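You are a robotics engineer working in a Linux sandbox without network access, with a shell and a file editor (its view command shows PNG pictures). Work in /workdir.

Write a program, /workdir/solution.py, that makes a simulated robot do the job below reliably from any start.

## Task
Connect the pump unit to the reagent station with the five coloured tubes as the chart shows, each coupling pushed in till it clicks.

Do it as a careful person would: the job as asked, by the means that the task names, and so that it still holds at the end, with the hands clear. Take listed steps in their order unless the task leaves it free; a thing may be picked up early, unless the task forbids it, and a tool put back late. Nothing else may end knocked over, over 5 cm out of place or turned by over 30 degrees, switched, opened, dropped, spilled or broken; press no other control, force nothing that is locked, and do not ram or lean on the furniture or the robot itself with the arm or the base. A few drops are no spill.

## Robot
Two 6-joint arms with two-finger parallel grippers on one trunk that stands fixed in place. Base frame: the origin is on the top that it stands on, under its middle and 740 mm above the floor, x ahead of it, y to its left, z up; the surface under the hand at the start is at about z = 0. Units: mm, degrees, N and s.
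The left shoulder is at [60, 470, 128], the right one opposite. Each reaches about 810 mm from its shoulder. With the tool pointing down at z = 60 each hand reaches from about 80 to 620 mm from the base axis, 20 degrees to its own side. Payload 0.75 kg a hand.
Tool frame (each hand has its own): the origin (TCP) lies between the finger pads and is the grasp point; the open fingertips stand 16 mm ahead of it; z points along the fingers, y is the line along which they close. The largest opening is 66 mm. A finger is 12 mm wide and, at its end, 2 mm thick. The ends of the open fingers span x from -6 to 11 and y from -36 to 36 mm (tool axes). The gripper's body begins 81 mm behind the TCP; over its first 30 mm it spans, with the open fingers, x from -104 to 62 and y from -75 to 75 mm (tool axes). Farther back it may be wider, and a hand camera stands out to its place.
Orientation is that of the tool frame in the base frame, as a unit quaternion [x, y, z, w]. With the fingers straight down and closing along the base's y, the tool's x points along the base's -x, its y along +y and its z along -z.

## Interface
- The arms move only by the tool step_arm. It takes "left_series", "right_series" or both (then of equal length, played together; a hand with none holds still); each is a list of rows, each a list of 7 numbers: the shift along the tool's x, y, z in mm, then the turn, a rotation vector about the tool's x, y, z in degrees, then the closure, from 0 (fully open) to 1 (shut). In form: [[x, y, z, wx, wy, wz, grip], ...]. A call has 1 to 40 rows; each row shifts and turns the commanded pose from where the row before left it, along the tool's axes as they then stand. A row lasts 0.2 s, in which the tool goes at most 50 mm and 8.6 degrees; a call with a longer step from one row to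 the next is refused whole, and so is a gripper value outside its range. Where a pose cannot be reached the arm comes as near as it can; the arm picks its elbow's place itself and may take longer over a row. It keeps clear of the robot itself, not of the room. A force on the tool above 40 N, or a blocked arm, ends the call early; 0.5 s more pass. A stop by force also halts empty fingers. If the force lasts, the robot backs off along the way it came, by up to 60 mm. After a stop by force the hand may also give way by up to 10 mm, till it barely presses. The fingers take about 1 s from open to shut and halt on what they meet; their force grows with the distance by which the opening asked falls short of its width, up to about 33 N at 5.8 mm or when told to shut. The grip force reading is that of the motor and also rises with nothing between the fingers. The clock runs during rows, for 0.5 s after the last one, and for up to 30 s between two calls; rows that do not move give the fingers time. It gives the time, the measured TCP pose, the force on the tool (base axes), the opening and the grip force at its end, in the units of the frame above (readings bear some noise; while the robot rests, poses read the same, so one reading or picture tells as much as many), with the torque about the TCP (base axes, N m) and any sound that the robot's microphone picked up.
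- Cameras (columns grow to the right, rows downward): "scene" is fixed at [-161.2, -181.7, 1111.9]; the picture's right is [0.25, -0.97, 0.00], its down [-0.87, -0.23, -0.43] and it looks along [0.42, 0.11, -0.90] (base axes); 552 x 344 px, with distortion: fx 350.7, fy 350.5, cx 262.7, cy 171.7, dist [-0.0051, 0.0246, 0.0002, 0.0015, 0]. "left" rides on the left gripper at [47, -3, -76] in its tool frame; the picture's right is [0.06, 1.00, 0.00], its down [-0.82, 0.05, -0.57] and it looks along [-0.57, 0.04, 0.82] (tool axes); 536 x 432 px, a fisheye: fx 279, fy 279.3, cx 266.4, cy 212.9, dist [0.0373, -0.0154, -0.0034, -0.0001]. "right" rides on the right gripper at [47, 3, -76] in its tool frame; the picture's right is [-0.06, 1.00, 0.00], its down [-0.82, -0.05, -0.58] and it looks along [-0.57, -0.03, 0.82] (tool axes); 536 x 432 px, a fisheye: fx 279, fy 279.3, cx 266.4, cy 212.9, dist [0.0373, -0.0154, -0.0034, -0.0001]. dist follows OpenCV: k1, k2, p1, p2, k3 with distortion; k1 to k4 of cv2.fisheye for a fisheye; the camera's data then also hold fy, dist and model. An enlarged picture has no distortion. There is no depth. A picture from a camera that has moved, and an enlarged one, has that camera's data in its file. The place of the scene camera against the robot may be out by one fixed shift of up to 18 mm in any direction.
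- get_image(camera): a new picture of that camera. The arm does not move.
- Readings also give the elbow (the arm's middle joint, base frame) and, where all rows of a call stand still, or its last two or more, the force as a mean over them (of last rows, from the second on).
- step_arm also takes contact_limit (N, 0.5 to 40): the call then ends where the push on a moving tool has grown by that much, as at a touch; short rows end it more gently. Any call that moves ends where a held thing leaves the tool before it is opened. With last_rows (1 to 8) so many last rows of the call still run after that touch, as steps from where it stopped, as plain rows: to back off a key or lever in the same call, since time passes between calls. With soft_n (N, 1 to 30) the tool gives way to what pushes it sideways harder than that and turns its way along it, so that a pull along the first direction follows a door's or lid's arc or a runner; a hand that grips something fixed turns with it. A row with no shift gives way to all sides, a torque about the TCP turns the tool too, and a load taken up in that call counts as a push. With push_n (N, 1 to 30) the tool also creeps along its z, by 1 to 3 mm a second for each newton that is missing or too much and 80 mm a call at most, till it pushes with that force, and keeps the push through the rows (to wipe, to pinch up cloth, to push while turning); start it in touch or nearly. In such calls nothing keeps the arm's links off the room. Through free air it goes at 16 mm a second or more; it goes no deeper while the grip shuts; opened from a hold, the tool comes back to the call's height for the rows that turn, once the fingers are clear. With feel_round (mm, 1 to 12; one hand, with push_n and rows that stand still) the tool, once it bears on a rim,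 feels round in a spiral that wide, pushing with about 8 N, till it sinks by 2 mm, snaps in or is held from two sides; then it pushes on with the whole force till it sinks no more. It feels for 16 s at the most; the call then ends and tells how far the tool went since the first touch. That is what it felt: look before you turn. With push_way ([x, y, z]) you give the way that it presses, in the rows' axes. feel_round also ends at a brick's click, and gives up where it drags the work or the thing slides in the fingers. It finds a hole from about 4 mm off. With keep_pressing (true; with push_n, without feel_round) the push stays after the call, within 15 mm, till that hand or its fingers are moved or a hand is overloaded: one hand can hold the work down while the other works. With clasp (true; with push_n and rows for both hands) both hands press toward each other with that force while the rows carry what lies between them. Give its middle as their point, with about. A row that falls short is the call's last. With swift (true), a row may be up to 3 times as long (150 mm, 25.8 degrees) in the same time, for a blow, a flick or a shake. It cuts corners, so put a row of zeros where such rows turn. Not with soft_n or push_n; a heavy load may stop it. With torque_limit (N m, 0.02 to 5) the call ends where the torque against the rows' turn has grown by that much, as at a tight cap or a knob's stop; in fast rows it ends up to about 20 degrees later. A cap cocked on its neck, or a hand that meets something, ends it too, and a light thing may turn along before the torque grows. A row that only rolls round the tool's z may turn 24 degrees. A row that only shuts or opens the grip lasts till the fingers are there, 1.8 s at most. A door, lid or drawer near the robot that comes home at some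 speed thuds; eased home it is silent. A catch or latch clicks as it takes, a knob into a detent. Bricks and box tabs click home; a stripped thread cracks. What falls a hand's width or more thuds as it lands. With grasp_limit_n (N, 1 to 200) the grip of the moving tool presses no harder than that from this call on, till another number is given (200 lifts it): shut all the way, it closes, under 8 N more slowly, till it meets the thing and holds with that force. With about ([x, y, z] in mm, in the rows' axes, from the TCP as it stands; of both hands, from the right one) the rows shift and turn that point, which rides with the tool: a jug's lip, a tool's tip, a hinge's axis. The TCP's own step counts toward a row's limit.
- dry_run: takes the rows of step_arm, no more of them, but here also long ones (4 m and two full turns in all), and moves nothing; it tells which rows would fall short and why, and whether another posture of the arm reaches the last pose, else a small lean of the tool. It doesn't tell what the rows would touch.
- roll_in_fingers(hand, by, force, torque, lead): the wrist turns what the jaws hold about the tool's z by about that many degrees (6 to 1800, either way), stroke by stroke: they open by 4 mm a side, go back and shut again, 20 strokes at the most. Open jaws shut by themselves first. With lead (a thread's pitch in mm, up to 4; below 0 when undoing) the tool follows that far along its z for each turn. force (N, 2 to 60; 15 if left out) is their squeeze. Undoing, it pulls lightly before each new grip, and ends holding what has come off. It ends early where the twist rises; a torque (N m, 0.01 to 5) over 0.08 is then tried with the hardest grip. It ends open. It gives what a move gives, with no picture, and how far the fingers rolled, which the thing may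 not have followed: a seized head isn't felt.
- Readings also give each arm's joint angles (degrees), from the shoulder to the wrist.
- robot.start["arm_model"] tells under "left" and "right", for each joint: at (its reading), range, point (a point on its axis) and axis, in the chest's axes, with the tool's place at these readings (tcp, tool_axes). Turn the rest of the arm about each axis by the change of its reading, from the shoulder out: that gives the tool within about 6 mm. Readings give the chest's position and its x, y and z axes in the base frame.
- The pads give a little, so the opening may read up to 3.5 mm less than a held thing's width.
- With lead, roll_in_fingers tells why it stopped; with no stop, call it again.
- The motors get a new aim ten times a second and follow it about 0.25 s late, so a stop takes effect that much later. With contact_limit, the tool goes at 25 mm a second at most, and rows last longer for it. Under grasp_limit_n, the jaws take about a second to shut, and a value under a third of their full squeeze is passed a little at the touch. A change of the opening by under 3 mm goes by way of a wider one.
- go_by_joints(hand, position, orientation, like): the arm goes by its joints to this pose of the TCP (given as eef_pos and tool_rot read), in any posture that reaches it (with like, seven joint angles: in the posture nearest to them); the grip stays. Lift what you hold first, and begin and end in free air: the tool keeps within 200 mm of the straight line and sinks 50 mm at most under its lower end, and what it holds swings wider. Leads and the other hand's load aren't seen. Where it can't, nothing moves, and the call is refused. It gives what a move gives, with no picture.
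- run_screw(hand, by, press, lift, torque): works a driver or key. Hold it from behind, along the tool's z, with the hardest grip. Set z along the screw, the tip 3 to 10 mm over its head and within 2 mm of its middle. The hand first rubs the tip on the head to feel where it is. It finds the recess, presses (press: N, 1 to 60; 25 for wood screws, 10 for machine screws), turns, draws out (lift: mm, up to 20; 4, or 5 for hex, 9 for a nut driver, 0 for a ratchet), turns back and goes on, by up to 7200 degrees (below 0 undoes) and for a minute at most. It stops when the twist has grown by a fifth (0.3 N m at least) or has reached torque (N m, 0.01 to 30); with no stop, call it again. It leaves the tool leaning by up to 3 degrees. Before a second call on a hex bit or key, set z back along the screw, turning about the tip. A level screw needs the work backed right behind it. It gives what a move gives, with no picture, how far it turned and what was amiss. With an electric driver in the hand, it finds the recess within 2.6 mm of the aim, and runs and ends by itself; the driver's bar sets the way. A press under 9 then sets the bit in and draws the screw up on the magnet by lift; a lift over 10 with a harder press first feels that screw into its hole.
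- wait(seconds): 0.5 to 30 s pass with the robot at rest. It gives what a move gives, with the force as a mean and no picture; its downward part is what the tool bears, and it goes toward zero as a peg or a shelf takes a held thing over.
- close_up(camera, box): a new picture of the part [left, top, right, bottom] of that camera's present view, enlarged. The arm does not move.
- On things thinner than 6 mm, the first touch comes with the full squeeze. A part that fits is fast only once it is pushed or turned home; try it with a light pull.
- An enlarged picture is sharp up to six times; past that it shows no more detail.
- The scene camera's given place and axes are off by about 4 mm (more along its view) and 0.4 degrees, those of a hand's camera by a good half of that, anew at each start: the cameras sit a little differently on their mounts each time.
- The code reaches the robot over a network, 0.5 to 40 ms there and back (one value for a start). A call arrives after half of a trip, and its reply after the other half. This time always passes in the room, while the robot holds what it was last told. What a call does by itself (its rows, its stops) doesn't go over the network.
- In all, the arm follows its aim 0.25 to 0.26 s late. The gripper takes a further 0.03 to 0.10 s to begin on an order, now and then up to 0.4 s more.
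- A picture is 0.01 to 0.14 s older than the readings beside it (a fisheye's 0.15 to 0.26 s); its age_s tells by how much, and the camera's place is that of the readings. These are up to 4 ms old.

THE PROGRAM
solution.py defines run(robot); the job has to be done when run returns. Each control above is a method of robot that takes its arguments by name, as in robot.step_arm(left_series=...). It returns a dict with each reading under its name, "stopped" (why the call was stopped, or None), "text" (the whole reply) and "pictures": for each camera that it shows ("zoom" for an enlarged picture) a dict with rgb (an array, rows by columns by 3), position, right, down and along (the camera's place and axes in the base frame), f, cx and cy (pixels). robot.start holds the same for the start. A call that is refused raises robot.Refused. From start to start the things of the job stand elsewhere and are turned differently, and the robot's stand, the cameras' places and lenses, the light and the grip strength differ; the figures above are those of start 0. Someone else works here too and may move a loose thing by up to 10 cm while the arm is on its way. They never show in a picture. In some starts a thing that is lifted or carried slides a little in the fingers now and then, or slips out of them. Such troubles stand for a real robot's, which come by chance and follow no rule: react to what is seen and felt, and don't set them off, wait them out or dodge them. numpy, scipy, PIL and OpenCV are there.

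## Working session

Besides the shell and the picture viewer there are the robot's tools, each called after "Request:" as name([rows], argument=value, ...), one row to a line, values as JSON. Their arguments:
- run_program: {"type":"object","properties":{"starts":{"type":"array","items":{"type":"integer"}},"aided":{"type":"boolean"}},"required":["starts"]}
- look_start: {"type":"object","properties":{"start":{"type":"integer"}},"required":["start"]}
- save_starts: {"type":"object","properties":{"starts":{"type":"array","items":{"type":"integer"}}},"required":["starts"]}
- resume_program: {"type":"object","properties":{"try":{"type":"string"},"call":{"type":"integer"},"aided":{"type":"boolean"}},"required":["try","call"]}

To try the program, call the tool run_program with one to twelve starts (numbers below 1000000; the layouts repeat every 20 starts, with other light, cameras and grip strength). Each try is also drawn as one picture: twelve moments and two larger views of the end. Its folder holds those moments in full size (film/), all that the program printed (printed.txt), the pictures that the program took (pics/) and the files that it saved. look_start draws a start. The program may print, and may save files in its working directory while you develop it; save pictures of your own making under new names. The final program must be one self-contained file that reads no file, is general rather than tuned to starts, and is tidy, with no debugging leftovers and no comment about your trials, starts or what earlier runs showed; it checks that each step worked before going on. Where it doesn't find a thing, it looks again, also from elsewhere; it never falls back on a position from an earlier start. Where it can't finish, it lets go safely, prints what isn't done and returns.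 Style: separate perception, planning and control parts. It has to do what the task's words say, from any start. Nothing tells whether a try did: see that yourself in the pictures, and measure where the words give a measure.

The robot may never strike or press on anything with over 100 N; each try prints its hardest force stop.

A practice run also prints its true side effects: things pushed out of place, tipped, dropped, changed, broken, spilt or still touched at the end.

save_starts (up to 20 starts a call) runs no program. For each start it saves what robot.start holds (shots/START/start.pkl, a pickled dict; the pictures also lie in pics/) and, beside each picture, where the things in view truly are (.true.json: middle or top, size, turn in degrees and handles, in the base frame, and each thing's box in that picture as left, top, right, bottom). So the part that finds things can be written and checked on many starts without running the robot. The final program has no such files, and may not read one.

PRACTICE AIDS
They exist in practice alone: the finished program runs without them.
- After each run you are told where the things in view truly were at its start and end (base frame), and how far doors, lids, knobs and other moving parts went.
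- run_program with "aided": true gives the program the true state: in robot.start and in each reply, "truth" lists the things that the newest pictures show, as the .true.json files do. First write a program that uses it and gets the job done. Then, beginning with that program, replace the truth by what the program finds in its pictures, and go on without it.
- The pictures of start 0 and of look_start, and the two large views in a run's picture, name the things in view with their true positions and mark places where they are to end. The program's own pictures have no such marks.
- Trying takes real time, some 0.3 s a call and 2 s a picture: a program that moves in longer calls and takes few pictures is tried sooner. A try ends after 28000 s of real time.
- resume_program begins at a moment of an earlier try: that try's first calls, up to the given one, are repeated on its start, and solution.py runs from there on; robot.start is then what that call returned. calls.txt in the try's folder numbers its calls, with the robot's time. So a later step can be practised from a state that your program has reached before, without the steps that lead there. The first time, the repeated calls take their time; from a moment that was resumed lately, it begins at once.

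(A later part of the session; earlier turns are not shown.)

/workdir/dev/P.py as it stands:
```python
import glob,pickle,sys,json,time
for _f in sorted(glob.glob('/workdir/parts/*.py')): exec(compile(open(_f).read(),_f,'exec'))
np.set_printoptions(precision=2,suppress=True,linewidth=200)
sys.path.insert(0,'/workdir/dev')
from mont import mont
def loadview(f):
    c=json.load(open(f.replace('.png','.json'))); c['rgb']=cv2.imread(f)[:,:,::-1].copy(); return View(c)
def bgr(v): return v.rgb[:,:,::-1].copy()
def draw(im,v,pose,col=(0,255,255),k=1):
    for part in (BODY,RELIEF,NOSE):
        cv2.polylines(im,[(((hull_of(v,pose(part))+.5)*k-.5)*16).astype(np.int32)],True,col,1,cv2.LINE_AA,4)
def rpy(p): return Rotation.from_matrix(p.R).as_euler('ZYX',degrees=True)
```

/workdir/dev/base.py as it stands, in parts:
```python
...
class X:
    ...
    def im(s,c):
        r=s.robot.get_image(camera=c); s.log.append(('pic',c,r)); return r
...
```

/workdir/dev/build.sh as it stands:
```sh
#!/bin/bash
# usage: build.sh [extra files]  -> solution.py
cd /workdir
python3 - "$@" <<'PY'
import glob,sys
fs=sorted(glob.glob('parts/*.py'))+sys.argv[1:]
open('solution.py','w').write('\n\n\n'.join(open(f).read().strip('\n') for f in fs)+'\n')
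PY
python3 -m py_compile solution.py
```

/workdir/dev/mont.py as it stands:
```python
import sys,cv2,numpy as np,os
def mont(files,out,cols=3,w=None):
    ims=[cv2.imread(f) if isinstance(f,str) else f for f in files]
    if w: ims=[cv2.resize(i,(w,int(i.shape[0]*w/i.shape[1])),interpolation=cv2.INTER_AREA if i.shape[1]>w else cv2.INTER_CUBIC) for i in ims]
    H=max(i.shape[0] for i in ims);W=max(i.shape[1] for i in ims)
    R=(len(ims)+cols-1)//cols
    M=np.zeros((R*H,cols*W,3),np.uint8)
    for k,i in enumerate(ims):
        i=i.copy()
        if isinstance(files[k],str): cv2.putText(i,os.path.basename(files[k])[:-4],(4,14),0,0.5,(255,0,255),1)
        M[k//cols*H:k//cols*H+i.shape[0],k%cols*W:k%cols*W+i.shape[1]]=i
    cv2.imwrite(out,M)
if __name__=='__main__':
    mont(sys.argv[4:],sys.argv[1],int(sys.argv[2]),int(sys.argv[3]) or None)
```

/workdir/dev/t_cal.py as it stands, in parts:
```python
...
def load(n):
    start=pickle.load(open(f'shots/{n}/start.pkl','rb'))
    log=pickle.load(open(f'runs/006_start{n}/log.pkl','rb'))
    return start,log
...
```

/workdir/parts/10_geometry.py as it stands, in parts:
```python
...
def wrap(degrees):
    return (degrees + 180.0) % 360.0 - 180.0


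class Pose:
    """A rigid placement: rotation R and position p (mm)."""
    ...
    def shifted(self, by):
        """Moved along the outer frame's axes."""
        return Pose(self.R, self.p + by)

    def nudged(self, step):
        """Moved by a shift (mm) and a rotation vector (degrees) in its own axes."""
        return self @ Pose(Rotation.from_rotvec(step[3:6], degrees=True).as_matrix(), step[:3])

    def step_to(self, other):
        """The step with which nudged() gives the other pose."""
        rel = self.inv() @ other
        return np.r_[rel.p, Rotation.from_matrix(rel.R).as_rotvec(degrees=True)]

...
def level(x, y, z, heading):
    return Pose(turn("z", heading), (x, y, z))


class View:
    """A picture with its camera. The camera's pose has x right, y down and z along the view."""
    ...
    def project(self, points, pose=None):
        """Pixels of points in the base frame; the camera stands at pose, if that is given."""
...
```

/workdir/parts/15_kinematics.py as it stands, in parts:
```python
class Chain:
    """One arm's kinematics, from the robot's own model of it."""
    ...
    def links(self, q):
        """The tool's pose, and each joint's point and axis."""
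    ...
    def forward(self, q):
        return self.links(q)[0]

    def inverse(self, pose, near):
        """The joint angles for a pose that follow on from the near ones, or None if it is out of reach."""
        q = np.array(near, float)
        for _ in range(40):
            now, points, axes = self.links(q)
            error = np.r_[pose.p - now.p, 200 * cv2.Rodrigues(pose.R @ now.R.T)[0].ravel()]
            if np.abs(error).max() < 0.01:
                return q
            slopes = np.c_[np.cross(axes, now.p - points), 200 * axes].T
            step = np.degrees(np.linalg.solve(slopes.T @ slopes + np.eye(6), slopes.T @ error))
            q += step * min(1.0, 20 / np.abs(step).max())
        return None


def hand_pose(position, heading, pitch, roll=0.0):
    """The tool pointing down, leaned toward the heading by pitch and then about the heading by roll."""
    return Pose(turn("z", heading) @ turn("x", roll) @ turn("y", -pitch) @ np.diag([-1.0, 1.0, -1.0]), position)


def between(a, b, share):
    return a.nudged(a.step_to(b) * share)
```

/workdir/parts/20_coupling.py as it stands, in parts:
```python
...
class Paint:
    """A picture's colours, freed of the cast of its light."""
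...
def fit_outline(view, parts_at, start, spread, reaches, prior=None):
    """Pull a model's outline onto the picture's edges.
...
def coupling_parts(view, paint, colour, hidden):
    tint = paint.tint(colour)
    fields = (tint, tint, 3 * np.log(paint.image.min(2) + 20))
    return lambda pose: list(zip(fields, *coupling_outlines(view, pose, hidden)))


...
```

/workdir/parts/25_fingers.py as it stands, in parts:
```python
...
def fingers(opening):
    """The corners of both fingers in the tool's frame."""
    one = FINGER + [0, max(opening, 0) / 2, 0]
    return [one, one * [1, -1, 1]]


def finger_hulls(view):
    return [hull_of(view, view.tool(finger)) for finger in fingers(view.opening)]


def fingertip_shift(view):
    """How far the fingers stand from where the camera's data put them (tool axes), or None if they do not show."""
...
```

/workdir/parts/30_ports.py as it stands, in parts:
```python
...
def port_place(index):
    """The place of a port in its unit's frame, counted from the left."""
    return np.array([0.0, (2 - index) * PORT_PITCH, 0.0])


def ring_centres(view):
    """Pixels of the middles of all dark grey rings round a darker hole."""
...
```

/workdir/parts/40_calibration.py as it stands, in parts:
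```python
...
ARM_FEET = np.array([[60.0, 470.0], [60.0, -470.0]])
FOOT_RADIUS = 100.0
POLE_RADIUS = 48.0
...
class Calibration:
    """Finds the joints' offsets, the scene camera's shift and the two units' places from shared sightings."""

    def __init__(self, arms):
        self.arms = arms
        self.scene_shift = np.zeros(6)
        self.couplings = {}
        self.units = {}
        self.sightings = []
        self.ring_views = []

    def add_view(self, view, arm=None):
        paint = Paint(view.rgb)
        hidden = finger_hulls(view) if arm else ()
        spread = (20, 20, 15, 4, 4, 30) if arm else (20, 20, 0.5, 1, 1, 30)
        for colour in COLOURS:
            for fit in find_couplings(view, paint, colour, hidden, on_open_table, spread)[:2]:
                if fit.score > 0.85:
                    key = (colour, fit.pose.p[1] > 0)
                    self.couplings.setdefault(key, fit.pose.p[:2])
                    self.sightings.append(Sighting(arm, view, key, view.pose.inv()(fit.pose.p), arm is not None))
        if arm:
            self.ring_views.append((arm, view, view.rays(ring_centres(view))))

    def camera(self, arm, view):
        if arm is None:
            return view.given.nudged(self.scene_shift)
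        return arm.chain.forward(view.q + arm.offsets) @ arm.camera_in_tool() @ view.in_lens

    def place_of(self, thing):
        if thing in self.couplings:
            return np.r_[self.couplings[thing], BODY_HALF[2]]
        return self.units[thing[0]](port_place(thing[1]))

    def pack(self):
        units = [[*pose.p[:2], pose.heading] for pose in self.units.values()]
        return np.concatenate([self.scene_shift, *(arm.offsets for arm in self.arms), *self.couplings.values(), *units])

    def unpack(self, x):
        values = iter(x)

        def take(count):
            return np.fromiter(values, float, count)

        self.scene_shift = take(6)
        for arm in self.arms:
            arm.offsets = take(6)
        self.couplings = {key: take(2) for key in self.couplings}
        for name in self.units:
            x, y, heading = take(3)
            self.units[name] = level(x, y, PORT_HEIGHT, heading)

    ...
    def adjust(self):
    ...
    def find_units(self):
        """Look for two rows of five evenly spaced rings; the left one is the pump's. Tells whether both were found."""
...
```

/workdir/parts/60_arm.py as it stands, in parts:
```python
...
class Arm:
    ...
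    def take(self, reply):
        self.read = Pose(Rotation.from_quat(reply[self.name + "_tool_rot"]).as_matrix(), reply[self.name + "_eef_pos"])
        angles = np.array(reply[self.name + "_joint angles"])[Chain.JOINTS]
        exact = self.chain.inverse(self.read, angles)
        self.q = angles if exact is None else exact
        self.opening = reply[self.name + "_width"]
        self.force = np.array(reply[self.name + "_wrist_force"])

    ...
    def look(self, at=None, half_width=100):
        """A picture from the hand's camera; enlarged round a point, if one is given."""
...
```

```bash
cd /workdir; cat > dev/t_fing.py <<'EOF'
exec(open('/workdir/dev/P.py').read())
class Fake:
    def __init__(s,start): s.start=start
for n in range(20):
    start=pickle.load(open(f'shots/{n}/start.pkl','rb'))
    print(n,np.round(start['left_eef_pos']),np.round(start['right_eef_pos']),end=' ')
    for h in ('left','right'):
        rb=Fake(start); a=Arm(rb,h); rb.get_image=lambda camera:start
        print(fingertip_shift(a.look()),end=' ')
    print()
for n in (10,13):
    start=pickle.load(open(f'shots/{n}/start.pkl','rb'))
    log=pickle.load(open(f'runs/006_start{n}/log.pkl','rb'))
    rb=Fake(start); arms={h:Arm(rb,h) for h in ('left','right')}
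    for e in log:
        if e[0]=='go':
            arms[e[1]].take(e[4]); continue
        if e[1]!='scene':
            r=e[2]; a=arms[e[1]]
            rb.get_image=lambda camera:r
            rb.close_up=lambda camera,box:r
            v=a.look(np.zeros(3)) if 'zoom' in r['pictures'] else a.look()
            print(n,e[1],'zoom' in r['pictures'],a.opening,fingertip_shift(v))
EOF
python3 dev/t_fing.py
```

```text
0 [301. 291. 324.] [ 300. -470.  324.] [-1.1   1.92  1.79] [-1.28 -0.08  1.67] 
1 [265. 118. 323.] [ 265. -114.  323.] [-3.6  -2.51  0.96] [ 0.03 -0.71 -1.76] 
2 [276.  87. 323.] [ 304. -181.  324.] [-1.11 -1.5   0.83] [ 0.56 -0.82 -0.76] 
3 [302. 186. 344.] [275. -90. 326.] [-0.2  -0.47  1.43] [-2.58  1.55  3.08] 
4 [300. 469. 324.] [ 266. -111.  323.] [ 2.67 -1.01 -1.89] [-0.59 -1.06  3.65] 
5 [270. 105. 323.] [ 255. -137.  323.] [-0.72 -1.26  0.26] [-2.5  -3.44  2.39] 
6 [292. 202. 352.] [ 300. -470.  324.] [ 3.44 -0.98 -1.81] [-1.28 -2.46  2.39] 
7 [300. 469. 324.] [ 254. -137.  323.] [-1.28 -5.42  1.39] [-0.79 -1.84 -3.01] 
8 [270. 104. 323.] [ 267. -111.  323.] [ 2.85 -3.74 -2.18] [-0.04  0.84 -3.76] 
9 [280.  76. 323.] [ 300. -188.  324.] [ 2.46 -0.2  -2.12] [-2.07 -2.4  -0.19] 
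10 [302. 186. 324.] [277. -83. 323.] [-2.81 -0.24  2.73] [-2.29  0.27  1.75] 
11 [265. 117. 323.] [274. -94. 323.] [-2.51  0.18 -0.13] [ 2.28  3.01 -1.5 ] 
12 [266. 113. 323.] [ 307. -175.  324.] [ 1.31 -1.9  -0.92] [ 0.14  0.78 -1.36] 
13 [260. 128. 323.] [ 268. -108.  323.] [-0.8  -1.38 -0.51] [-0.24 -1.06  0.04] 
14 [271. 103. 323.] [ 297. -193.  324.] [1.13 0.07 0.29] [0.88 1.44 0.24] 
15 [271. 103. 323.] [ 309. -173.  323.] [-2.48  1.1   0.89] [-1.5   1.14  0.33] 
16 [272. 101. 323.] [ 265. -117.  323.] [ 0.02  0.27 -1.63] [0.79 2.19 2.32] 
17 [274.  96. 322.] [ 255. -136.  323.] [-2.16  1.68  3.25] [-1.5   2.09  4.08] 
18 [300. 470. 324.] [ 309. -174.  323.] [-1.31 -0.83 -0.06] [-0.38  0.46  2.54] 
19 [300. 469. 324.] [ 267. -110.  323.] [-1.16 -0.78 -0.09] [ 2.15  0.46 -0.7 ] 
10 left False 66.2 [-2.95  0.02  3.01]
10 left False 66.2 [-3.39 -0.01  3.16]
10 left False 66.2 [-3.24 -0.07  3.05]
10 left False 66.2 [-3.24 -0.09  3.11]
10 left False 66.2 [-3.08  0.09  3.24]
10 left False 66.2 [-2.94  0.14  3.13]
10 left False 33.0 [-2.9  -0.27  2.54]
10 left True 33.0 [-3.35 -0.09  3.72]
10 left False 33.0 [-2.63 -0.25  2.39]
10 left True 33.0 [-3.06 -0.08  3.52]
10 left False 33.0 [-2.89 -0.12  2.36]
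10 left True 33.0 [-3.34  0.07  3.58]
10 right False 65.8 [-2.84  0.44  2.  ]
10 right False 65.8 [-2.96  0.69  1.87]
10 right False 65.8 [-2.8  0.5  2.2]
10 right False 65.8 [-2.52  0.09  2.4 ]
10 right False 65.8 [-2.65  0.2   2.04]
10 right False 65.8 [-2.9   0.31  2.35]
10 right False 33.0 [-2.1   0.99  2.24]
10 right True 33.0 [-2.48  1.13  3.08]
10 right False 33.0 [-2.12  1.11  2.02]
10 right True 33.0 [-2.48  1.24  2.8 ]
13 left False 65.6 [-1.29 -1.53 -0.43]
13 left False 65.6 [-1.39 -1.33 -0.75]
13 left False 65.6 [-1.58 -1.48 -0.66]
13 left False 65.6 [-1.44 -1.22 -0.74]
13 left False 65.6 [-1.08 -1.35 -0.79]
13 left False 65.6 [-1.33 -1.35 -0.39]
13 left False 33.1 [-1.73 -1.4   0.18]
13 left True 33.1 [-2.09 -1.22  1.09]
13 left False 33.1 [-1.68 -1.55  0.16]
13 left True 33.1 [-2.05 -1.38  1.06]
13 left False 33.1 [-1.94 -1.54  0.06]
13 left True 33.1 [-2.32 -1.37  1.  ]
13 left False 33.1 [-1.51 -1.27 -0.22]
13 left True 33.1 [-1.89 -1.1   0.72]
13 right False 66.2 [-0.54 -0.96  0.4 ]
13 right False 66.2 [-0.42 -0.79  0.41]
13 right False 66.2 [-0.49 -1.19  0.45]
13 right False 66.2 [-0.54 -1.67  0.14]
13 right False 66.2 [-0.4  -1.34 -0.04]
13 right False 66.2 [-0.37 -1.24  0.76]
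13 right False 32.9 [ 0.4  -0.31 -0.27]
13 right True 32.9 [ 0.03 -0.2   0.56]
13 right False 32.9 [ 0.31 -0.41 -0.39]
13 right True 32.9 [-0.05 -0.3   0.46]
13 right False 32.9 [ 0.41 -0.28 -0.28]
13 right True 32.9 [ 0.05 -0.17  0.57]
```

```bash
cd /workdir; python3 - <<'EOF'
exec(open('dev/P.py').read())
start=pickle.load(open('shots/0/start.pkl','rb'))
m=start['arm_model']['left']
for k in m: print(k,np.array(m[k]))
print(start.keys())
EOF
cat runs/005_start8/calls.txt | cut -c1-260 | tail -8
```

```text
at [ 36.5   -7.82   0.    80.27   0.06 108.7   36.48]
range [[-175.  175.]
 [-104.   70.]
 [   0.    0.]
 [   2.  178.]
 [-175.  175.]
 [-105.  126.]
 [-175.  175.]]
point [[ 60.  470.  -48. ]
 [ 60.  470.    0. ]
 [ 60.  470.    0. ]
 [ 74.6 459.2 305.3]
 [227.9 345.8 365.7]
 [304.5 289.1 395.8]
 [302.8 290.2 291.1]]
axis [[ 0.    0.   -1.  ]
 [ 0.59  0.8   0.  ]
 [ 0.    0.    0.  ]
 [ 0.59  0.8   0.  ]
 [-0.77  0.57 -0.3 ]
 [ 0.6   0.8  -0.  ]
 [ 0.02 -0.01  1.  ]]
slides [False False False False False False False]
tcp [301.3 291.3 196.1]
tool_axes [[-1.   -0.    0.02]
 [ 0.    1.    0.01]
 [-0.02  0.01 -1.  ]]
dict_keys(['stopped', 'text', 't', 'left_eef_pos', 'left_tool_rot', 'left_wrist_force', 'left_wrist_torque', 'left_width', 'left_finger_force', 'left_joint angles', 'left_elbow', 'right_eef_pos', 'right_tool_rot', 'right_wrist_force', 'right_wrist_torque', 'right_width', 'right_finger_force', 'right_joint angles', 'right_elbow', 'chest position', 'chest axes', 'pictures', 'arm_model'])
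22 20.6 s close_up
23 21.8 s step_arm
24 22.7 s step_arm
25 23.6 s step_arm
26 23.6 s close_up
27 26.1 s step_arm
28 26.2 s close_up
29 26.2 s get_image
```

```bash
cd /workdir; cat > parts/50_room.py <<'EOF'
# ---------------------------------------------------------------- planning: what to keep clear of

SIDE_WALLS = 565.0
NEAREST_FACE = 340.0
UNIT_BOXES = {"pump": [((0, -146, 0), (200, 146, 168)), ((-11, -130, 88), (0, 130, 132))],
              "station": [((0, -147, 0), (200, 147, 100)), ((25, -135, 0), (120, 135, 265))]}


def box_points(low, high, spacing=16.0):
    """Points along the edges of a box."""
    ticks = [np.linspace(a, b, int(np.ceil((b - a) / spacing)) + 1) for a, b in zip(low, high)]
    points = np.array(list(itertools.product(*ticks)))
    return points[((points == low) | (points == high)).sum(1) >= 2]


HAND_BODY = np.vstack([box_points((-18, -75, -111), (18, 75, -81)), box_points((38, -13, -95), (62, 13, -70)),
                       box_points((-104, -22, -135), (-60, 22, -92))])


def hand_points(opening):
    """Points on the gripper's hull, in the tool's frame."""
    share = np.linspace(0, 1, 8)[:, None, None]
    edges = [finger[:4] * (1 - share) + finger[[5, 4, 6, 7]] * share for finger in fingers(opening)]
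    return np.vstack([HAND_BODY, *(e.reshape(-1, 3) for e in edges)])


class Box:
    def __init__(self, pose, low, high):
        self.half = (np.array(high) - low) / 2
        self.inward = (pose @ Pose(None, low + self.half)).inv()

    def distance(self, points):
        beyond = np.abs(self.inward(points)) - self.half
        return np.linalg.norm(np.maximum(beyond, 0), axis=-1) + np.minimum(beyond.max(-1), 0)


class Room:
    """The fixed things, and the couplings that have been plugged in."""

    def __init__(self):
        self.boxes = [Box(Pose(), (NEAREST_FACE, -380, 0), (700, 380, 265))]

    def place_units(self, units):
        self.boxes = [Box(pose.shifted(-UP * pose.p[2]), *box) for name, pose in units.items() for box in UNIT_BOXES[name]]

    def distance(self, points):
        """How far each point is from the nearest thing other than the table."""
        xy = points[..., :2]
        feet = np.linalg.norm(xy[..., None, :] - ARM_FEET, axis=-1).min(-1) - FOOT_RADIUS
        return np.min([SIDE_WALLS + 8 - np.abs(points[..., 1]), np.linalg.norm(xy, axis=-1) - POLE_RADIUS,
                       np.maximum(feet, points[..., 2] - 130), *(box.distance(points) for box in self.boxes)], axis=0)

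    def clearance(self, chain, q, hand):
        """The least distance of an arm at these joint angles, with these points on its tool, from the room's things."""
        tool, joints, axes = chain.links(q)
        shoulder, elbow, wrist = joints[1], joints[2], joints[4]
        share = np.linspace(0, 1, 7)[:, None]
        middles = np.vstack([elbow + share * (wrist - elbow), wrist + share * 0.4 * (tool.p - wrist)])
        sideways = 45 * abs(axes[1, 1]) + 22 * abs(axes[1, 0])
        upper_arm = SIDE_WALLS + 8 - max(abs(elbow[1]), abs(shoulder[1])) - sideways
        return min(self.distance(tool(hand)).min(), self.distance(middles).min() - 38, upper_arm)
EOF
cat > parts/52_routes.py <<'EOF'
# ---------------------------------------------------------------- planning: ways for an arm

JOINT_MARGIN = 9.0
LEVER = np.array([5.0, 6.0, 5.0, 2.0, 3.0, 1.0])


class Blocked(Exception):
    """A move cannot be made, or was stopped on its way."""


def postures(chain, pose):
    """The joint angles for a pose with the elbow up and the wrist bent down, or None."""
    wrist = pose((0, 0, -200)) - chain.points[0]
    swing = -np.degrees(np.arctan2(wrist[1], wrist[0]))
    for spin in (0, 120, -120):
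        q = chain.inverse(pose, (swing, 10, 110, 0, 70, spin))
        if q is not None:
            q = wrap(q)
            if q[4] > 12 and abs(q[3]) < 100 and chain.allows(q, JOINT_MARGIN):
                return q
    return None


def straight(chain, q, pose):
    """Joint angles along the straight line from q to a pose, or None if the arm cannot follow it."""
    start, path = chain.forward(q), [q]
    step = start.step_to(pose)
    count = int(max(1, np.ceil(np.linalg.norm(step[:3]) / 15), np.ceil(np.linalg.norm(step[3:]) / 6)))
    for k in range(1, count + 1):
        q = chain.inverse(start.nudged(step * k / count), q)
        if q is None or not chain.allows(q, JOINT_MARGIN - 3) or np.abs(q - path[-1]).max() > 25:
            return None
        path.append(q)
    return path


def swept(a, b):
    """Joint angles along the even turn of all joints from a to b."""
    return list(np.linspace(a, b, int(np.ceil(np.linalg.norm((b - a) * LEVER) / 18)) + 2))


def route(room, chain, q, goal, hand, heights):
    """A way from q to the goal's joint angles that is clear of the room and keeps the tool within these heights."""
    start, end = chain.forward(q), chain.forward(goal)
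    low, high = min(heights[0], start.p[2] - 2, end.p[2] - 2), max(heights[1], start.p[2] + 5, end.p[2] + 5)
    margin = min(8.0, room.clearance(chain, q, hand) - 1, room.clearance(chain, goal, hand) - 1)

    def leg(a, b):
        line = straight(chain, a, chain.forward(b))
        for path in (line, swept(a, b)):
            if path and np.abs(path[-1] - b).max() < 1 and all(
                    low < chain.forward(at).p[2] < high and room.clearance(chain, at, hand) > margin for at in path):
                return path
        return None

    direct = leg(q, goal)
    if direct:
        return direct
    side = np.sign(chain.points[0, 1])
    turned = chain.forward((q + goal) / 2).R
    stops = [postures(chain, Pose(R, (x, side * y, z))) for R in (turned, start.R, end.R) for x in (200, 260, 320)
             for y in (60, 180, 300, 440) for z in np.linspace(low + 15, high - 15, 3)]
    stops = [s for s in stops if s is not None and room.clearance(chain, s, hand) > margin]
    stops.sort(key=lambda s: np.linalg.norm((s - q) * LEVER) + np.linalg.norm((goal - s) * LEVER))
    outs, backs = [], []
    for stop in stops:
        out, back = leg(q, stop), leg(stop, goal)
        if out and back:
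            return out + back[1:]
        outs += [out] * bool(out)
        backs += [back] * bool(back)
    for out, back in itertools.product(outs[:8], backs[:8]):
        middle = leg(out[-1], back[0])
        if middle:
            return out + middle[1:] + back[1:]
    raise Blocked(f"no clear way to {end.p.round()}")
EOF
python3 - <<'EOF'
s=open('parts/15_kinematics.py').read()
s=s.replace('''    def inverse(self, pose, near):''','''    def allows(self, q, margin):
        return bool(np.all((q > self.limits[:, 0] + margin) & (q < self.limits[:, 1] - margin)))

    def inverse(self, pose, near):''')
s=s[:s.index("\n\ndef between")]+"\n"
open('parts/15_kinematics.py','w').write(s)
s=open('parts/40_calibration.py').read()
s=s.replace("arm.camera_in_tool()","arm.camera").replace("view.q + arm.offsets","view.angles + arm.offsets").replace("view.given.nudged(self.scene_shift)","self.scene.nudged(self.scene_shift) @ view.in_lens")
s=s.replace("def __init__(self, arms):\n        self.arms = arms\n","def __init__(self, arms, scene):\n        self.arms, self.scene = arms, scene\n")
open('parts/40_calibration.py','w').write(s)
EOF
cat > parts/60_arm.py <<'EOF'
# ---------------------------------------------------------------- control: one arm

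FULL_OPENING = 66.0
DEAD_BAND = np.array([0.3, 0.6, 0.55, 0.2, 0.2, 0.45])
ROW_TIME = 0.2
STILL = np.zeros(6)


class Arm:
    """One arm. Its joint angles q and its pose are true ones: the readings with the joints' offsets added."""

    def __init__(self, robot, name, room):
        self.robot, self.name, self.room = robot, name, room
        self.side = 1 if name == "left" else -1
        self.chain = Chain(robot.start["arm_model"][name], np.array(robot.start["chest position"]))
        self.offsets = np.zeros(6)
        self.closure = 0.0
        self.take(robot.start)
        self.command = self.read
        self.lens = View(robot.start["pictures"][name])
        self.camera = self.given_camera = self.read.inv() @ self.lens.pose

    def take(self, reply):
        self.read = Pose(Rotation.from_quat(reply[self.name + "_tool_rot"]).as_matrix(), reply[self.name + "_eef_pos"])
        angles = np.array(reply[self.name + "_joint angles"])[Chain.JOINTS]
        exact = self.chain.inverse(self.read, angles)
        self.angles = angles if exact is None else exact
        self.opening = reply[self.name + "_width"]
        self.force = np.array(reply[self.name + "_wrist_force"])

    @property
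    def q(self):
        return self.angles + self.offsets

    @property
    def pose(self):
        return self.chain.forward(self.q)

    def send(self, rows, **options):
        series = [[*map(float, row), self.closure] for row in rows]
        reply = self.robot.step_arm(**{self.name + "_series": series}, **options)
        self.take(reply)
        for row in rows:
            self.command = self.command.nudged(row)
        if reply["stopped"] or "push_n" in options:
            self.command = self.read
        return reply

    def follow(self, path, speed=200.0, opening=None, **options):
        """Take the joints along a path, each commanded ahead by what its friction holds it back."""
        if opening is not None:
            self.closure = 1 - opening / FULL_OPENING
        path = np.array(path) - self.offsets
        poses = [self.chain.forward(q) for q in path]
        steps = np.array([a.step_to(b) for a, b in zip(poses, poses[1:])])
        rows_needed = np.maximum(np.linalg.norm(steps[:, :3], axis=1) / (ROW_TIME * speed), np.linalg.norm(steps[:, 3:], axis=1) / 7)
        clock = np.r_[0, np.cumsum(rows_needed + 1e-6)]
        ticks = np.linspace(0, clock[-1], int(np.ceil(clock[-1])) + 1)
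        stops = np.column_stack([np.interp(ticks, clock, joint) for joint in path.T])
        command = self.chain.inverse(self.command, self.angles)
        lead = np.zeros(6) if command is None else command - self.angles
        rows, last = [], self.command
        for before, stop in zip(stops, stops[1:]):
            resting = np.clip(lead, -0.7 * DEAD_BAND, 0.7 * DEAD_BAND)
            lead = np.where(np.abs(stop - before) > 0.08, np.sign(stop - before) * DEAD_BAND, resting)
            rows += split(last, self.chain.forward(stop + lead))
            last = self.chain.forward(stop + lead)
        rows.append(STILL)
        for k in range(0, len(rows), 40):
            reply = self.send(rows[k:k + 40], **options)
            if reply["stopped"]:
                raise Blocked(reply["stopped"])
        return reply

    def move(self, *poses, **options):
        """Take the tool through the poses along straight lines."""
        path = [self.q]
        for pose in poses:
            line = straight(self.chain, path[-1], pose)
            if line is None:
                raise Blocked(f"the {self.name} arm does not reach {pose.p.round()}")
            path += line[1:]
        return self.follow(path, **options)

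    def travel(self, pose, heights=(70, 330), load=np.zeros((0, 3)), **options):
        """Take the tool to a pose by a way that is clear of the room."""
        goal = postures(self.chain, pose)
        if goal is None:
            raise Blocked(f"the {self.name} arm does not reach {pose.p.round()}")
        hand = np.vstack([hand_points(self.opening), load])
        return self.follow(route(self.room, self.chain, self.q, goal, hand, heights), **options)

    def settle(self, pose, within=0.8, tries=3):
        """Work the tool closer to the pose than one move gets it."""
        for _ in range(tries):
            if np.linalg.norm(self.pose.p - pose.p) < within:
                break
            self.move(pose, speed=50.0)

    def grip(self, opening):
        self.closure = 1 - opening / FULL_OPENING
        return self.send([STILL] * 3)

    def look(self, at=None, half_width=100):
        """A picture from the hand's camera; enlarged round a point, if one is given."""
        if at is None:
            view = View(self.robot.get_image(camera=self.name)["pictures"][self.name])
        else:
            middle = self.lens.project(at, self.pose @ self.camera)
            middle = np.clip(middle, half_width, self.lens.size - 1 - half_width).round()
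            box = [int(v) for v in np.r_[middle - half_width, middle + half_width]]
            view = View(self.robot.close_up(camera=self.name, box=box)["pictures"]["zoom"])
        view.angles, view.tool, view.opening = self.angles, self.pose, self.opening
        view.in_lens = (self.read @ self.given_camera).inv() @ view.pose
        view.pose = self.pose @ self.camera @ view.in_lens
        return view


def split(start, end):
    """Rows from one commanded pose to another, as many as the limits of a row call for."""
    step = start.step_to(end)
    count = int(max(1, np.ceil(np.linalg.norm(step[:3]) / 49), np.ceil(np.linalg.norm(step[3:]) / 8.5)))
    stops = [start.nudged(step * k / count) for k in range(count + 1)]
    return [a.step_to(b) for a, b in zip(stops, stops[1:])]
EOF
cat > parts/70_survey.py <<'EOF'
# ---------------------------------------------------------------- skills: getting to know the place

PARK = (300.0, 470.0, 300.0)
LOOKOUTS = [((270, 110, 150), 0, 30), ((275, 20, 110), 20, 38), ((230, 150, 130), 70, 25), ((200, 290, 90), 90, 35),
            ((280, 230, 90), 0, 35)]


def own_side(arm, position, heading, pitch):
    return hand_pose(np.multiply(position, (1, arm.side, 1)), arm.side * heading, pitch)


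def park(arm):
    arm.travel(own_side(arm, PARK, 0, 0))


class Overhead:
    """The fixed scene camera."""

    def __init__(self, robot):
        self.robot = robot
        self.lens = View(robot.start["pictures"]["scene"])
        self.given = self.pose = self.lens.pose

    def look(self, low, high):
        """An enlarged picture of a rectangle of the table."""
        corners = self.lens.project([(x, y, 0) for x in (low[0], high[0]) for y in (low[1], high[1])], self.pose)
        first = np.clip(corners.min(0), 0, self.lens.size - 30)
        last = np.clip(corners.max(0), first + 29, self.lens.size - 1)
        view = View(self.robot.close_up(camera="scene", box=[int(v) for v in (*first, *last)])["pictures"]["zoom"])
        view.in_lens = self.given.inv() @ view.pose
        view.pose = self.pose @ view.in_lens
        return view

    def tiles(self):
        return [self.look((x, y), (x + 310, y + 380)) for x in (-40, 210) for y in (-510, -190, 130)]


def survey(arms, overhead, room):
    """Look at the table from above and with both hands, and work out where everything truly stands."""
    calibration = Calibration(arms, overhead.given)
    for arm in arms:
        park(arm)
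    for view in overhead.tiles():
        calibration.add_view(view)
    for arm in arms:
        views = []
        for lookout in LOOKOUTS:
            arm.travel(own_side(arm, *lookout))
            views.append(arm.look())
        park(arm)
        shifts = [shift for shift in map(fingertip_shift, views) if shift is not None]
        if shifts:
            arm.camera = arm.camera.shifted(-np.median(shifts, axis=0))
        for view in views:
            view.pose = view.tool @ arm.camera @ view.in_lens
            calibration.add_view(view, arm)
    for _ in range(2):
        calibration.adjust()
        found = calibration.find_units()
    calibration.adjust()
    overhead.pose = overhead.given.nudged(calibration.scene_shift)
    if found:
        room.place_units(calibration.units)
    return calibration
EOF
cat > dev/sim.py <<'EOF'
# kinematic stand-in for the robot, for checking routes offline
exec(open('/workdir/dev/P.py').read())
class Fake:
    def __init__(s,start): s.start=start
def fake_arm(n,h,room):
    start=pickle.load(open(f'/workdir/shots/{n}/start.pkl','rb'))
    a=Arm(Fake(start),h,room)
    a.log=[]
    def send(rows,**o):
        for r in rows: a.command=a.command.nudged(r)
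        a.log.append(len(rows))
        return {'stopped':None}
    f=a.follow
    def follow(path,**o):
        r=f(path,**o); a.angles=path[-1]-a.offsets; a.read=a.chain.forward(a.angles); a.path=path; return r
    a.send=send; a.follow=follow
    return a
EOF
cat > dev/t_route.py <<'EOF'
exec(open('/workdir/dev/sim.py').read())
for n in (0,8):
  for h in ('left','right'):
    room=Room(); a=fake_arm(n,h,room)
    for tgt in [(PARK,0,0)]+LOOKOUTS+[(PARK,0,0)]:
        t=time.time(); a.travel(own_side(a,*tgt))
        P=np.array([a.chain.forward(q).p for q in a.path])
        print(n,h,tgt,a.log[-1],a.q.round(),'clr %.0f'%min(room.clearance(a.chain,q,hand_points(66)) for q in a.path),'len %.0f'%np.linalg.norm(np.diff(P,axis=0),axis=1).sum(),'%.2f'%(time.time()-t))
EOF
python3 dev/t_route.py
```

```text
0 left ((300.0, 470.0, 300.0), 0, 0) 6 [ -0. -21.  97.  -0. 104.  -0.] clr 28 len 181 0.02
0 left ((270, 110, 150), 0, 30) 11 [ 73.   6. 102. -32.  65.  85.] clr 15 len 391 0.03
0 left ((275, 20, 110), 20, 38) 5 [ 79.  33.  73. -38.  83. 106.] clr 29 len 99 0.01
0 left ((230, 150, 130), 70, 25) 9 [ 71.  15.  92. -16.  92. 143.] clr 34 len 139 0.02
0 left ((200, 290, 90), 90, 35) 5 [ 65.   4. 121. -14.  88. 159.] clr 46 len 149 0.01
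0 left ((280, 230, 90), 0, 35) 14 [ 66.  -7. 134. -45.  48.  96.] clr 28 len 100 0.02
0 left ((300.0, 470.0, 300.0), 0, 0) 10 [ -0. -21.  97.  -0. 104.  -0.] clr 11 len 333 0.24
0 right ((300.0, 470.0, 300.0), 0, 0) 2 [  0. -21.  97.   0. 104.  -0.] clr 28 len 24 0.00
0 right ((270, 110, 150), 0, 30) 11 [ 73.   6. 102. -32.  65.  85.] clr 15 len 391 0.03
0 right ((275, 20, 110), 20, 38) 5 [ 79.  33.  73. -38.  83. 106.] clr 29 len 99 0.01
0 right ((230, 150, 130), 70, 25) 9 [ 71.  15.  92. -16.  92. 143.] clr 34 len 139 0.02
0 right ((200, 290, 90), 90, 35) 5 [ 65.   4. 121. -14.  88. 159.] clr 46 len 149 0.02
0 right ((280, 230, 90), 0, 35) 14 [ 66.  -7. 134. -45.  48.  96.] clr 28 len 100 0.02
0 right ((300.0, 470.0, 300.0), 0, 0) 10 [  0. -21.  97.   0. 104.  -0.] clr 10 len 333 0.31
8 left ((300.0, 470.0, 300.0), 0, 0) 11 [  0. -21.  97.  -0. 104.  -0.] clr 28 len 368 0.03
8 left ((270, 110, 150), 0, 30) 11 [ 73.   6. 102. -32.  65.  85.] clr 15 len 391 0.03
8 left ((275, 20, 110), 20, 38) 5 [ 79.  33.  73. -38.  83. 106.] clr 29 len 99 0.01
8 left ((230, 150, 130), 70, 25) 9 [ 71.  15.  92. -16.  92. 143.] clr 34 len 139 0.02
8 left ((200, 290, 90), 90, 35) 5 [ 65.   4. 121. -14.  88. 159.] clr 46 len 149 0.01
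8 left ((280, 230, 90), 0, 35) 14 [ 66.  -7. 134. -45.  48.  96.] clr 28 len 100 0.02
8 left ((300.0, 470.0, 300.0), 0, 0) 10 [  0. -21.  97.  -0. 104.  -0.] clr 10 len 333 0.24
8 right ((300.0, 470.0, 300.0), 0, 0) 11 [ -0. -21.  97.   0. 104.  -0.] clr 28 len 361 0.03
8 right ((270, 110, 150), 0, 30) 11 [ 73.   6. 102. -32.  65.  85.] clr 15 len 391 0.03
8 right ((275, 20, 110), 20, 38) 5 [ 79.  33.  73. -38.  83. 106.] clr 29 len 99 0.01
8 right ((230, 150, 130), 70, 25) 9 [ 71.  15.  92. -16.  92. 143.] clr 34 len 139 0.02
8 right ((200, 290, 90), 90, 35) 5 [ 65.   4. 121. -14.  88. 159.] clr 46 len 149 0.01
8 right ((280, 230, 90), 0, 35) 14 [ 66.  -7. 134. -45.  48.  96.] clr 28 len 100 0.02
8 right ((300.0, 470.0, 300.0), 0, 0) 10 [ -0. -21.  97.   0. 104.  -0.] clr 10 len 333 0.32
```

```bash
cd /workdir; python3 - <<'EOF'
s=open('parts/52_routes.py').read()
s=s.replace("swing = -np.degrees(np.arctan2(wrist[1], wrist[0]))","swing = np.sign(chain.axes[0, 2]) * np.degrees(np.arctan2(wrist[1], wrist[0]))")
open('parts/52_routes.py','w').write(s)
s=open('parts/40_calibration.py').read()
s=s.replace("""                    self.couplings.setdefault(key, fit.pose.p[:2])
""","""                    self.couplings.setdefault(key, level(*fit.pose.p[:2], BODY_HALF[2], fit.pose.heading))
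""")
s=s.replace("return np.r_[self.couplings[thing], BODY_HALF[2]]","return self.couplings[thing].p")
s=s.replace("""        return np.concatenate([self.scene_shift, *(arm.offsets for arm in self.arms), *self.couplings.values(), *units])""","""        couplings = [pose.p[:2] for pose in self.couplings.values()]
        return np.concatenate([self.scene_shift, *(arm.offsets for arm in self.arms), *couplings, *units])""")
s=s.replace("self.couplings = {key: take(2) for key in self.couplings}","self.couplings = {key: Pose(pose.R, (*take(2), BODY_HALF[2])) for key, pose in self.couplings.items()}")
open('parts/40_calibration.py','w').write(s)
EOF
cat > dev/hook.py <<'EOF'
# ---- development hooks
import pickle, os, time, json
np.set_printoptions(precision=1, suppress=True, linewidth=200)
LOG = []
def _plain(o):
    if isinstance(o, Pose): return ('Pose', o.R, o.p)
    if isinstance(o, View): return ('View', {k: _plain(v) for k, v in o.__dict__.items()})
    if isinstance(o, dict): return {k: _plain(v) for k, v in o.items()}
    if isinstance(o, list): return [_plain(v) for v in o]
    return o
def _rich(o):
    if isinstance(o, tuple) and len(o) and isinstance(o[0], str) and o[0] == 'Pose': return Pose(o[1], o[2])
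    if isinstance(o, tuple) and len(o) and isinstance(o[0], str) and o[0] == 'View':
        v = View.__new__(View); v.__dict__.update(_rich(o[1])); return v
    if isinstance(o, dict): return {k: _rich(v) for k, v in o.items()}
    if isinstance(o, list): return [_rich(v) for v in o]
    return o
def note(kind, **k): LOG.append(dict(kind=kind, **k))
def dump(): pickle.dump(_plain(LOG), open('log.pkl', 'wb'))
def undump(f): return _rich(pickle.load(open(f, 'rb')))
def truth_of(r):
    T = r.get('truth', []); return T['things'] if isinstance(T, dict) else T
_look, _send, _olook = Arm.look, Arm.send, Overhead.look
def look(self, *a, **k):
    v = _look(self, *a, **k); note('view', arm=self.name, view=v); return v
def olook(self, *a, **k):
    v = _olook(self, *a, **k); note('view', arm=None, view=v); return v
def send(self, rows, **k):
    r = _send(self, rows, **k)
    note('send', arm=self.name, rows=len(rows), options=k, command=self.command, pose=self.pose, read=self.read, angles=self.angles, t=r['t'],
         text=r['text'], stopped=r['stopped'], force=self.force, opening=self.opening, closure=self.closure,
         reply={a: b for a, b in r.items() if a not in ('pictures', 'text')})
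    return r
Arm.look, Arm.send, Overhead.look = look, send, olook
def rpy(p): return Rotation.from_matrix(p.R).as_euler('ZYX', degrees=True)
def show(p): return f'{p.p} {rpy(p)}'
EOF
cat > dev/e1.py <<'EOF'
PITCH = 38
_R = hand_pose((0, 0, 0), 0, PITCH).R
GRIP = Pose(_R, np.array([-1, 0, -0.5]) - _R @ FINGERTIP)
def refit(view, colour, guess, spread=(10, 10, 6, 5, 5, 20), reaches=(6, 4, 3, 2, 1.2, 0.8, 0.6)):
    fit = fit_outline(view, coupling_parts(view, Paint(view.rgb), colour, finger_hulls(view)), guess, spread, reaches)
    note('fit', pose=fit.pose)
    print('  fit', show(fit.pose), np.array(fit.support) * 100, fit.count, '| in grip', show(GRIP @ view.tool.inv() @ fit.pose))
    return fit
def run(robot):
    try:
        room = Room(); arms = [Arm(robot, n, room) for n in ('left', 'right')]; oh = Overhead(robot)
        cal = survey(arms, oh, room)
        note('cal', offsets=[a.offsets for a in arms], camera=[a.camera for a in arms], units=cal.units, couplings=cal.couplings, scene=oh.pose)
        print([a.offsets for a in arms], {k: show(u) for k, u in cal.units.items()})
        arm = arms[0]; colour = 'blue'; c = cal.couplings[(colour, True)]
        print(show(c))
        arm.travel((c @ GRIP).shifted(UP * 55), opening=34)
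        for h in (22, 0):
            c = refit(arm.look(c.p, 120), colour, c).pose
            g = (level(*c.p, c.heading) @ GRIP).shifted(UP * h)
            arm.move(g, speed=80); print('miss', g.step_to(arm.pose)); arm.settle(g); print('miss', g.step_to(arm.pose))
        c = refit(arm.look(c.p), colour, c).pose
        r = arm.grip(0); print(arm.opening, r['left_finger_force'])
        c = refit(arm.look(c.p), colour, c).pose
        held = arm.pose.inv() @ c
        arm.move(arm.pose.shifted(UP * 60), speed=100); print(arm.opening)
        held = arm.pose.inv() @ refit(arm.look((arm.pose @ held).p), colour, arm.pose @ held).pose
        port = cal.units['pump'] @ Pose(None, port_place(2))
        g = port @ Pose(None, (-NOSE_TIP - 25, 0, 0)) @ held.inv()
        arm.travel(g, heights=(60, 110)); arm.settle(g); print(arm.opening)
        arm.look()
        held = arm.pose.inv() @ refit(arm.look((arm.pose @ held).p), colour, arm.pose @ held).pose
        g = port @ Pose(None, (-NOSE_TIP - 8, 0, 0)) @ held.inv()
        arm.move(g, speed=50); arm.settle(g)
        held = arm.pose.inv() @ refit(arm.look((arm.pose @ held).p), colour, arm.pose @ held).pose
        note('end', held=held, command=arm.command)
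        oh.look((200, -100), (450, 300))
        print('can read', os.path.exists('/workdir/dev/hook.py'))
    finally:
        dump()
EOF
dev/build.sh dev/hook.py dev/e1.py
```

```text
(no output)
```

Request:
run_program(starts=[8])

```text
start 8: the program crashed; ended at 58 s after 41 calls; force stops 0; side effects: line blue tube a is still touched; picture: runs/007_start8/film.png
truly, at the start (base frame, mm): blue tube middle [254.0, -49.0, 3.0]; blue coupling middle [249.0, 239.0, 8.0], turned -89.0 degrees; blue coupling middle [259.0, -337.0, 8.0], turned -97.0 degrees; green tube middle [179.0, -62.0, 3.0]; green coupling middle [182.0, 226.0, 8.0], turned -62.0 degrees; green coupling middle [175.0, -350.0, 8.0], turned -70.0 degrees; red tube middle [325.0, -97.0, 3.0]; red coupling middle [337.0, 190.0, 8.0], turned -48.0 degrees; red coupling middle [313.0, -385.0, 8.0], turned -49.0 degrees; yellow tube middle [106.0, 78.0, 3.0]; yellow coupling middle [158.0, 362.0, 8.0], turned -74.0 degrees; yellow coupling middle [55.0, -205.0, 8.0], turned -117.0 degrees; black tube middle [215.0, -50.0, 3.0]; black coupling middle [215.0, 238.0, 8.0], turned -66.0 degrees; black coupling middle [215.0, -338.0, 8.0], turned -72.0 degrees
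truly, at the end (base frame, mm): blue tube middle [253.0, -46.0, 19.0]; blue coupling middle [250.0, 237.0, 68.0], turned 157.0 degrees; blue coupling middle [259.0, -332.0, 8.0], turned 87.0 degrees; green tube middle [179.0, -62.0, 3.0]; green coupling middle [182.0, 226.0, 8.0], turned -62.0 degrees; green coupling middle [175.0, -350.0, 8.0], turned -70.0 degrees; red tube middle [325.0, -97.0, 3.0]; red coupling middle [337.0, 190.0, 8.0], turned -48.0 degrees; red coupling middle [313.0, -385.0, 8.0], turned -49.0 degrees; yellow tube middle [106.0, 78.0, 3.0]; yellow coupling middle [158.0, 362.0, 8.0], turned -74.0 degrees; yellow coupling middle [55.0, -205.0, 8.0], turned -117.0 degrees; black tube middle [215.0, -50.0, 3.0]; black coupling middle [215.0, 238.0, 8.0], turned -66.0 degrees; black coupling middle [215.0, -338.0, 8.0], turned -72.0 degrees
[array([ 0.3, -0. ,  0. , -3.8,  1.8,  0.5]), array([ 1.1, -0.7,  0.6, -0.9, -2. ,  2.9])] {}
[245.7 239.4   8. ] [90.4  0.   0. ]
  fit [246.1 240.    6.7] [91.7  0.6 -0.6] [100. 100. 100.] [146, 32, 25] | in grip [ -0.6   0.1 -56. ] [ 1.2  0.2 -0.5]
miss [ 0.7  0.2  1.1 -0.2  0.4 -0.2]
miss [ 0.2 -0.5 -0.3  0.1  0.1 -0. ]
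  fit [246.1 241.2   7.6] [91.6  0.4 -0.1] [100. 100. 100.] [114, 14, 11] | in grip [  1.6   0.6 -21.2] [-0.1  0.3  0. ]
miss [-0.2  0.7  0.2 -0.  -0.  -0.1]
miss [-0.2  0.7  0.2 -0.  -0.  -0.1]
  fit [245.8 241.1   7.8] [91.9  0.6 -0.2] [100. 100.   0.] [100, 6, 0] | in grip [-0.3 -0.4  0.1] [ 0.2  0.7 -0.2]
14.6 29.1
  fit [244.8 241.3   8.2] [91.6  0.6  0.3] [100. 100.   0.] [51, 5, 0] | in grip [-0.1  0.5  1.3] [-0.1  0.7  0.4]
14.6
  fit [246.  239.2  68.1] [91.5  0.8 -0.1] [100. 100.   0.] [51, 5, 0] | in grip [-0.7  0.8  1.5] [-0.2  1.   0. ]
Traceback (most recent call last):
  File "solution.py", line 1005, in run
    port = cal.units['pump'] @ Pose(None, port_place(2))
           ~~~~~~~~~^^^^^^^^
KeyError: 'pump'
```

```bash
cd /workdir; cat >> dev/P.py <<'EOF'
exec(compile(open('/workdir/dev/hook.py').read(),'hook','exec'))
np.set_printoptions(precision=2,suppress=True,linewidth=200)
EOF
cat > dev/t1.py <<'EOF'
exec(open('/workdir/dev/P.py').read())
L=undump(sys.argv[1]+'/log.pkl')
V=[e for e in L if e['kind']=='view' and e['arm']]
ims=[]
for e in V:
    v=e['view']; im=bgr(v)
    if v.fisheye:
        for c in ring_centres(v): cv2.circle(im,tuple(int(x) for x in c),3,(0,0,255),-1)
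    ims.append(im[::-1,::-1].copy())
mont(ims,'v/a.png',4,400)
EOF
python3 dev/t1.py runs/007_start8
```

```text
(no output)
```

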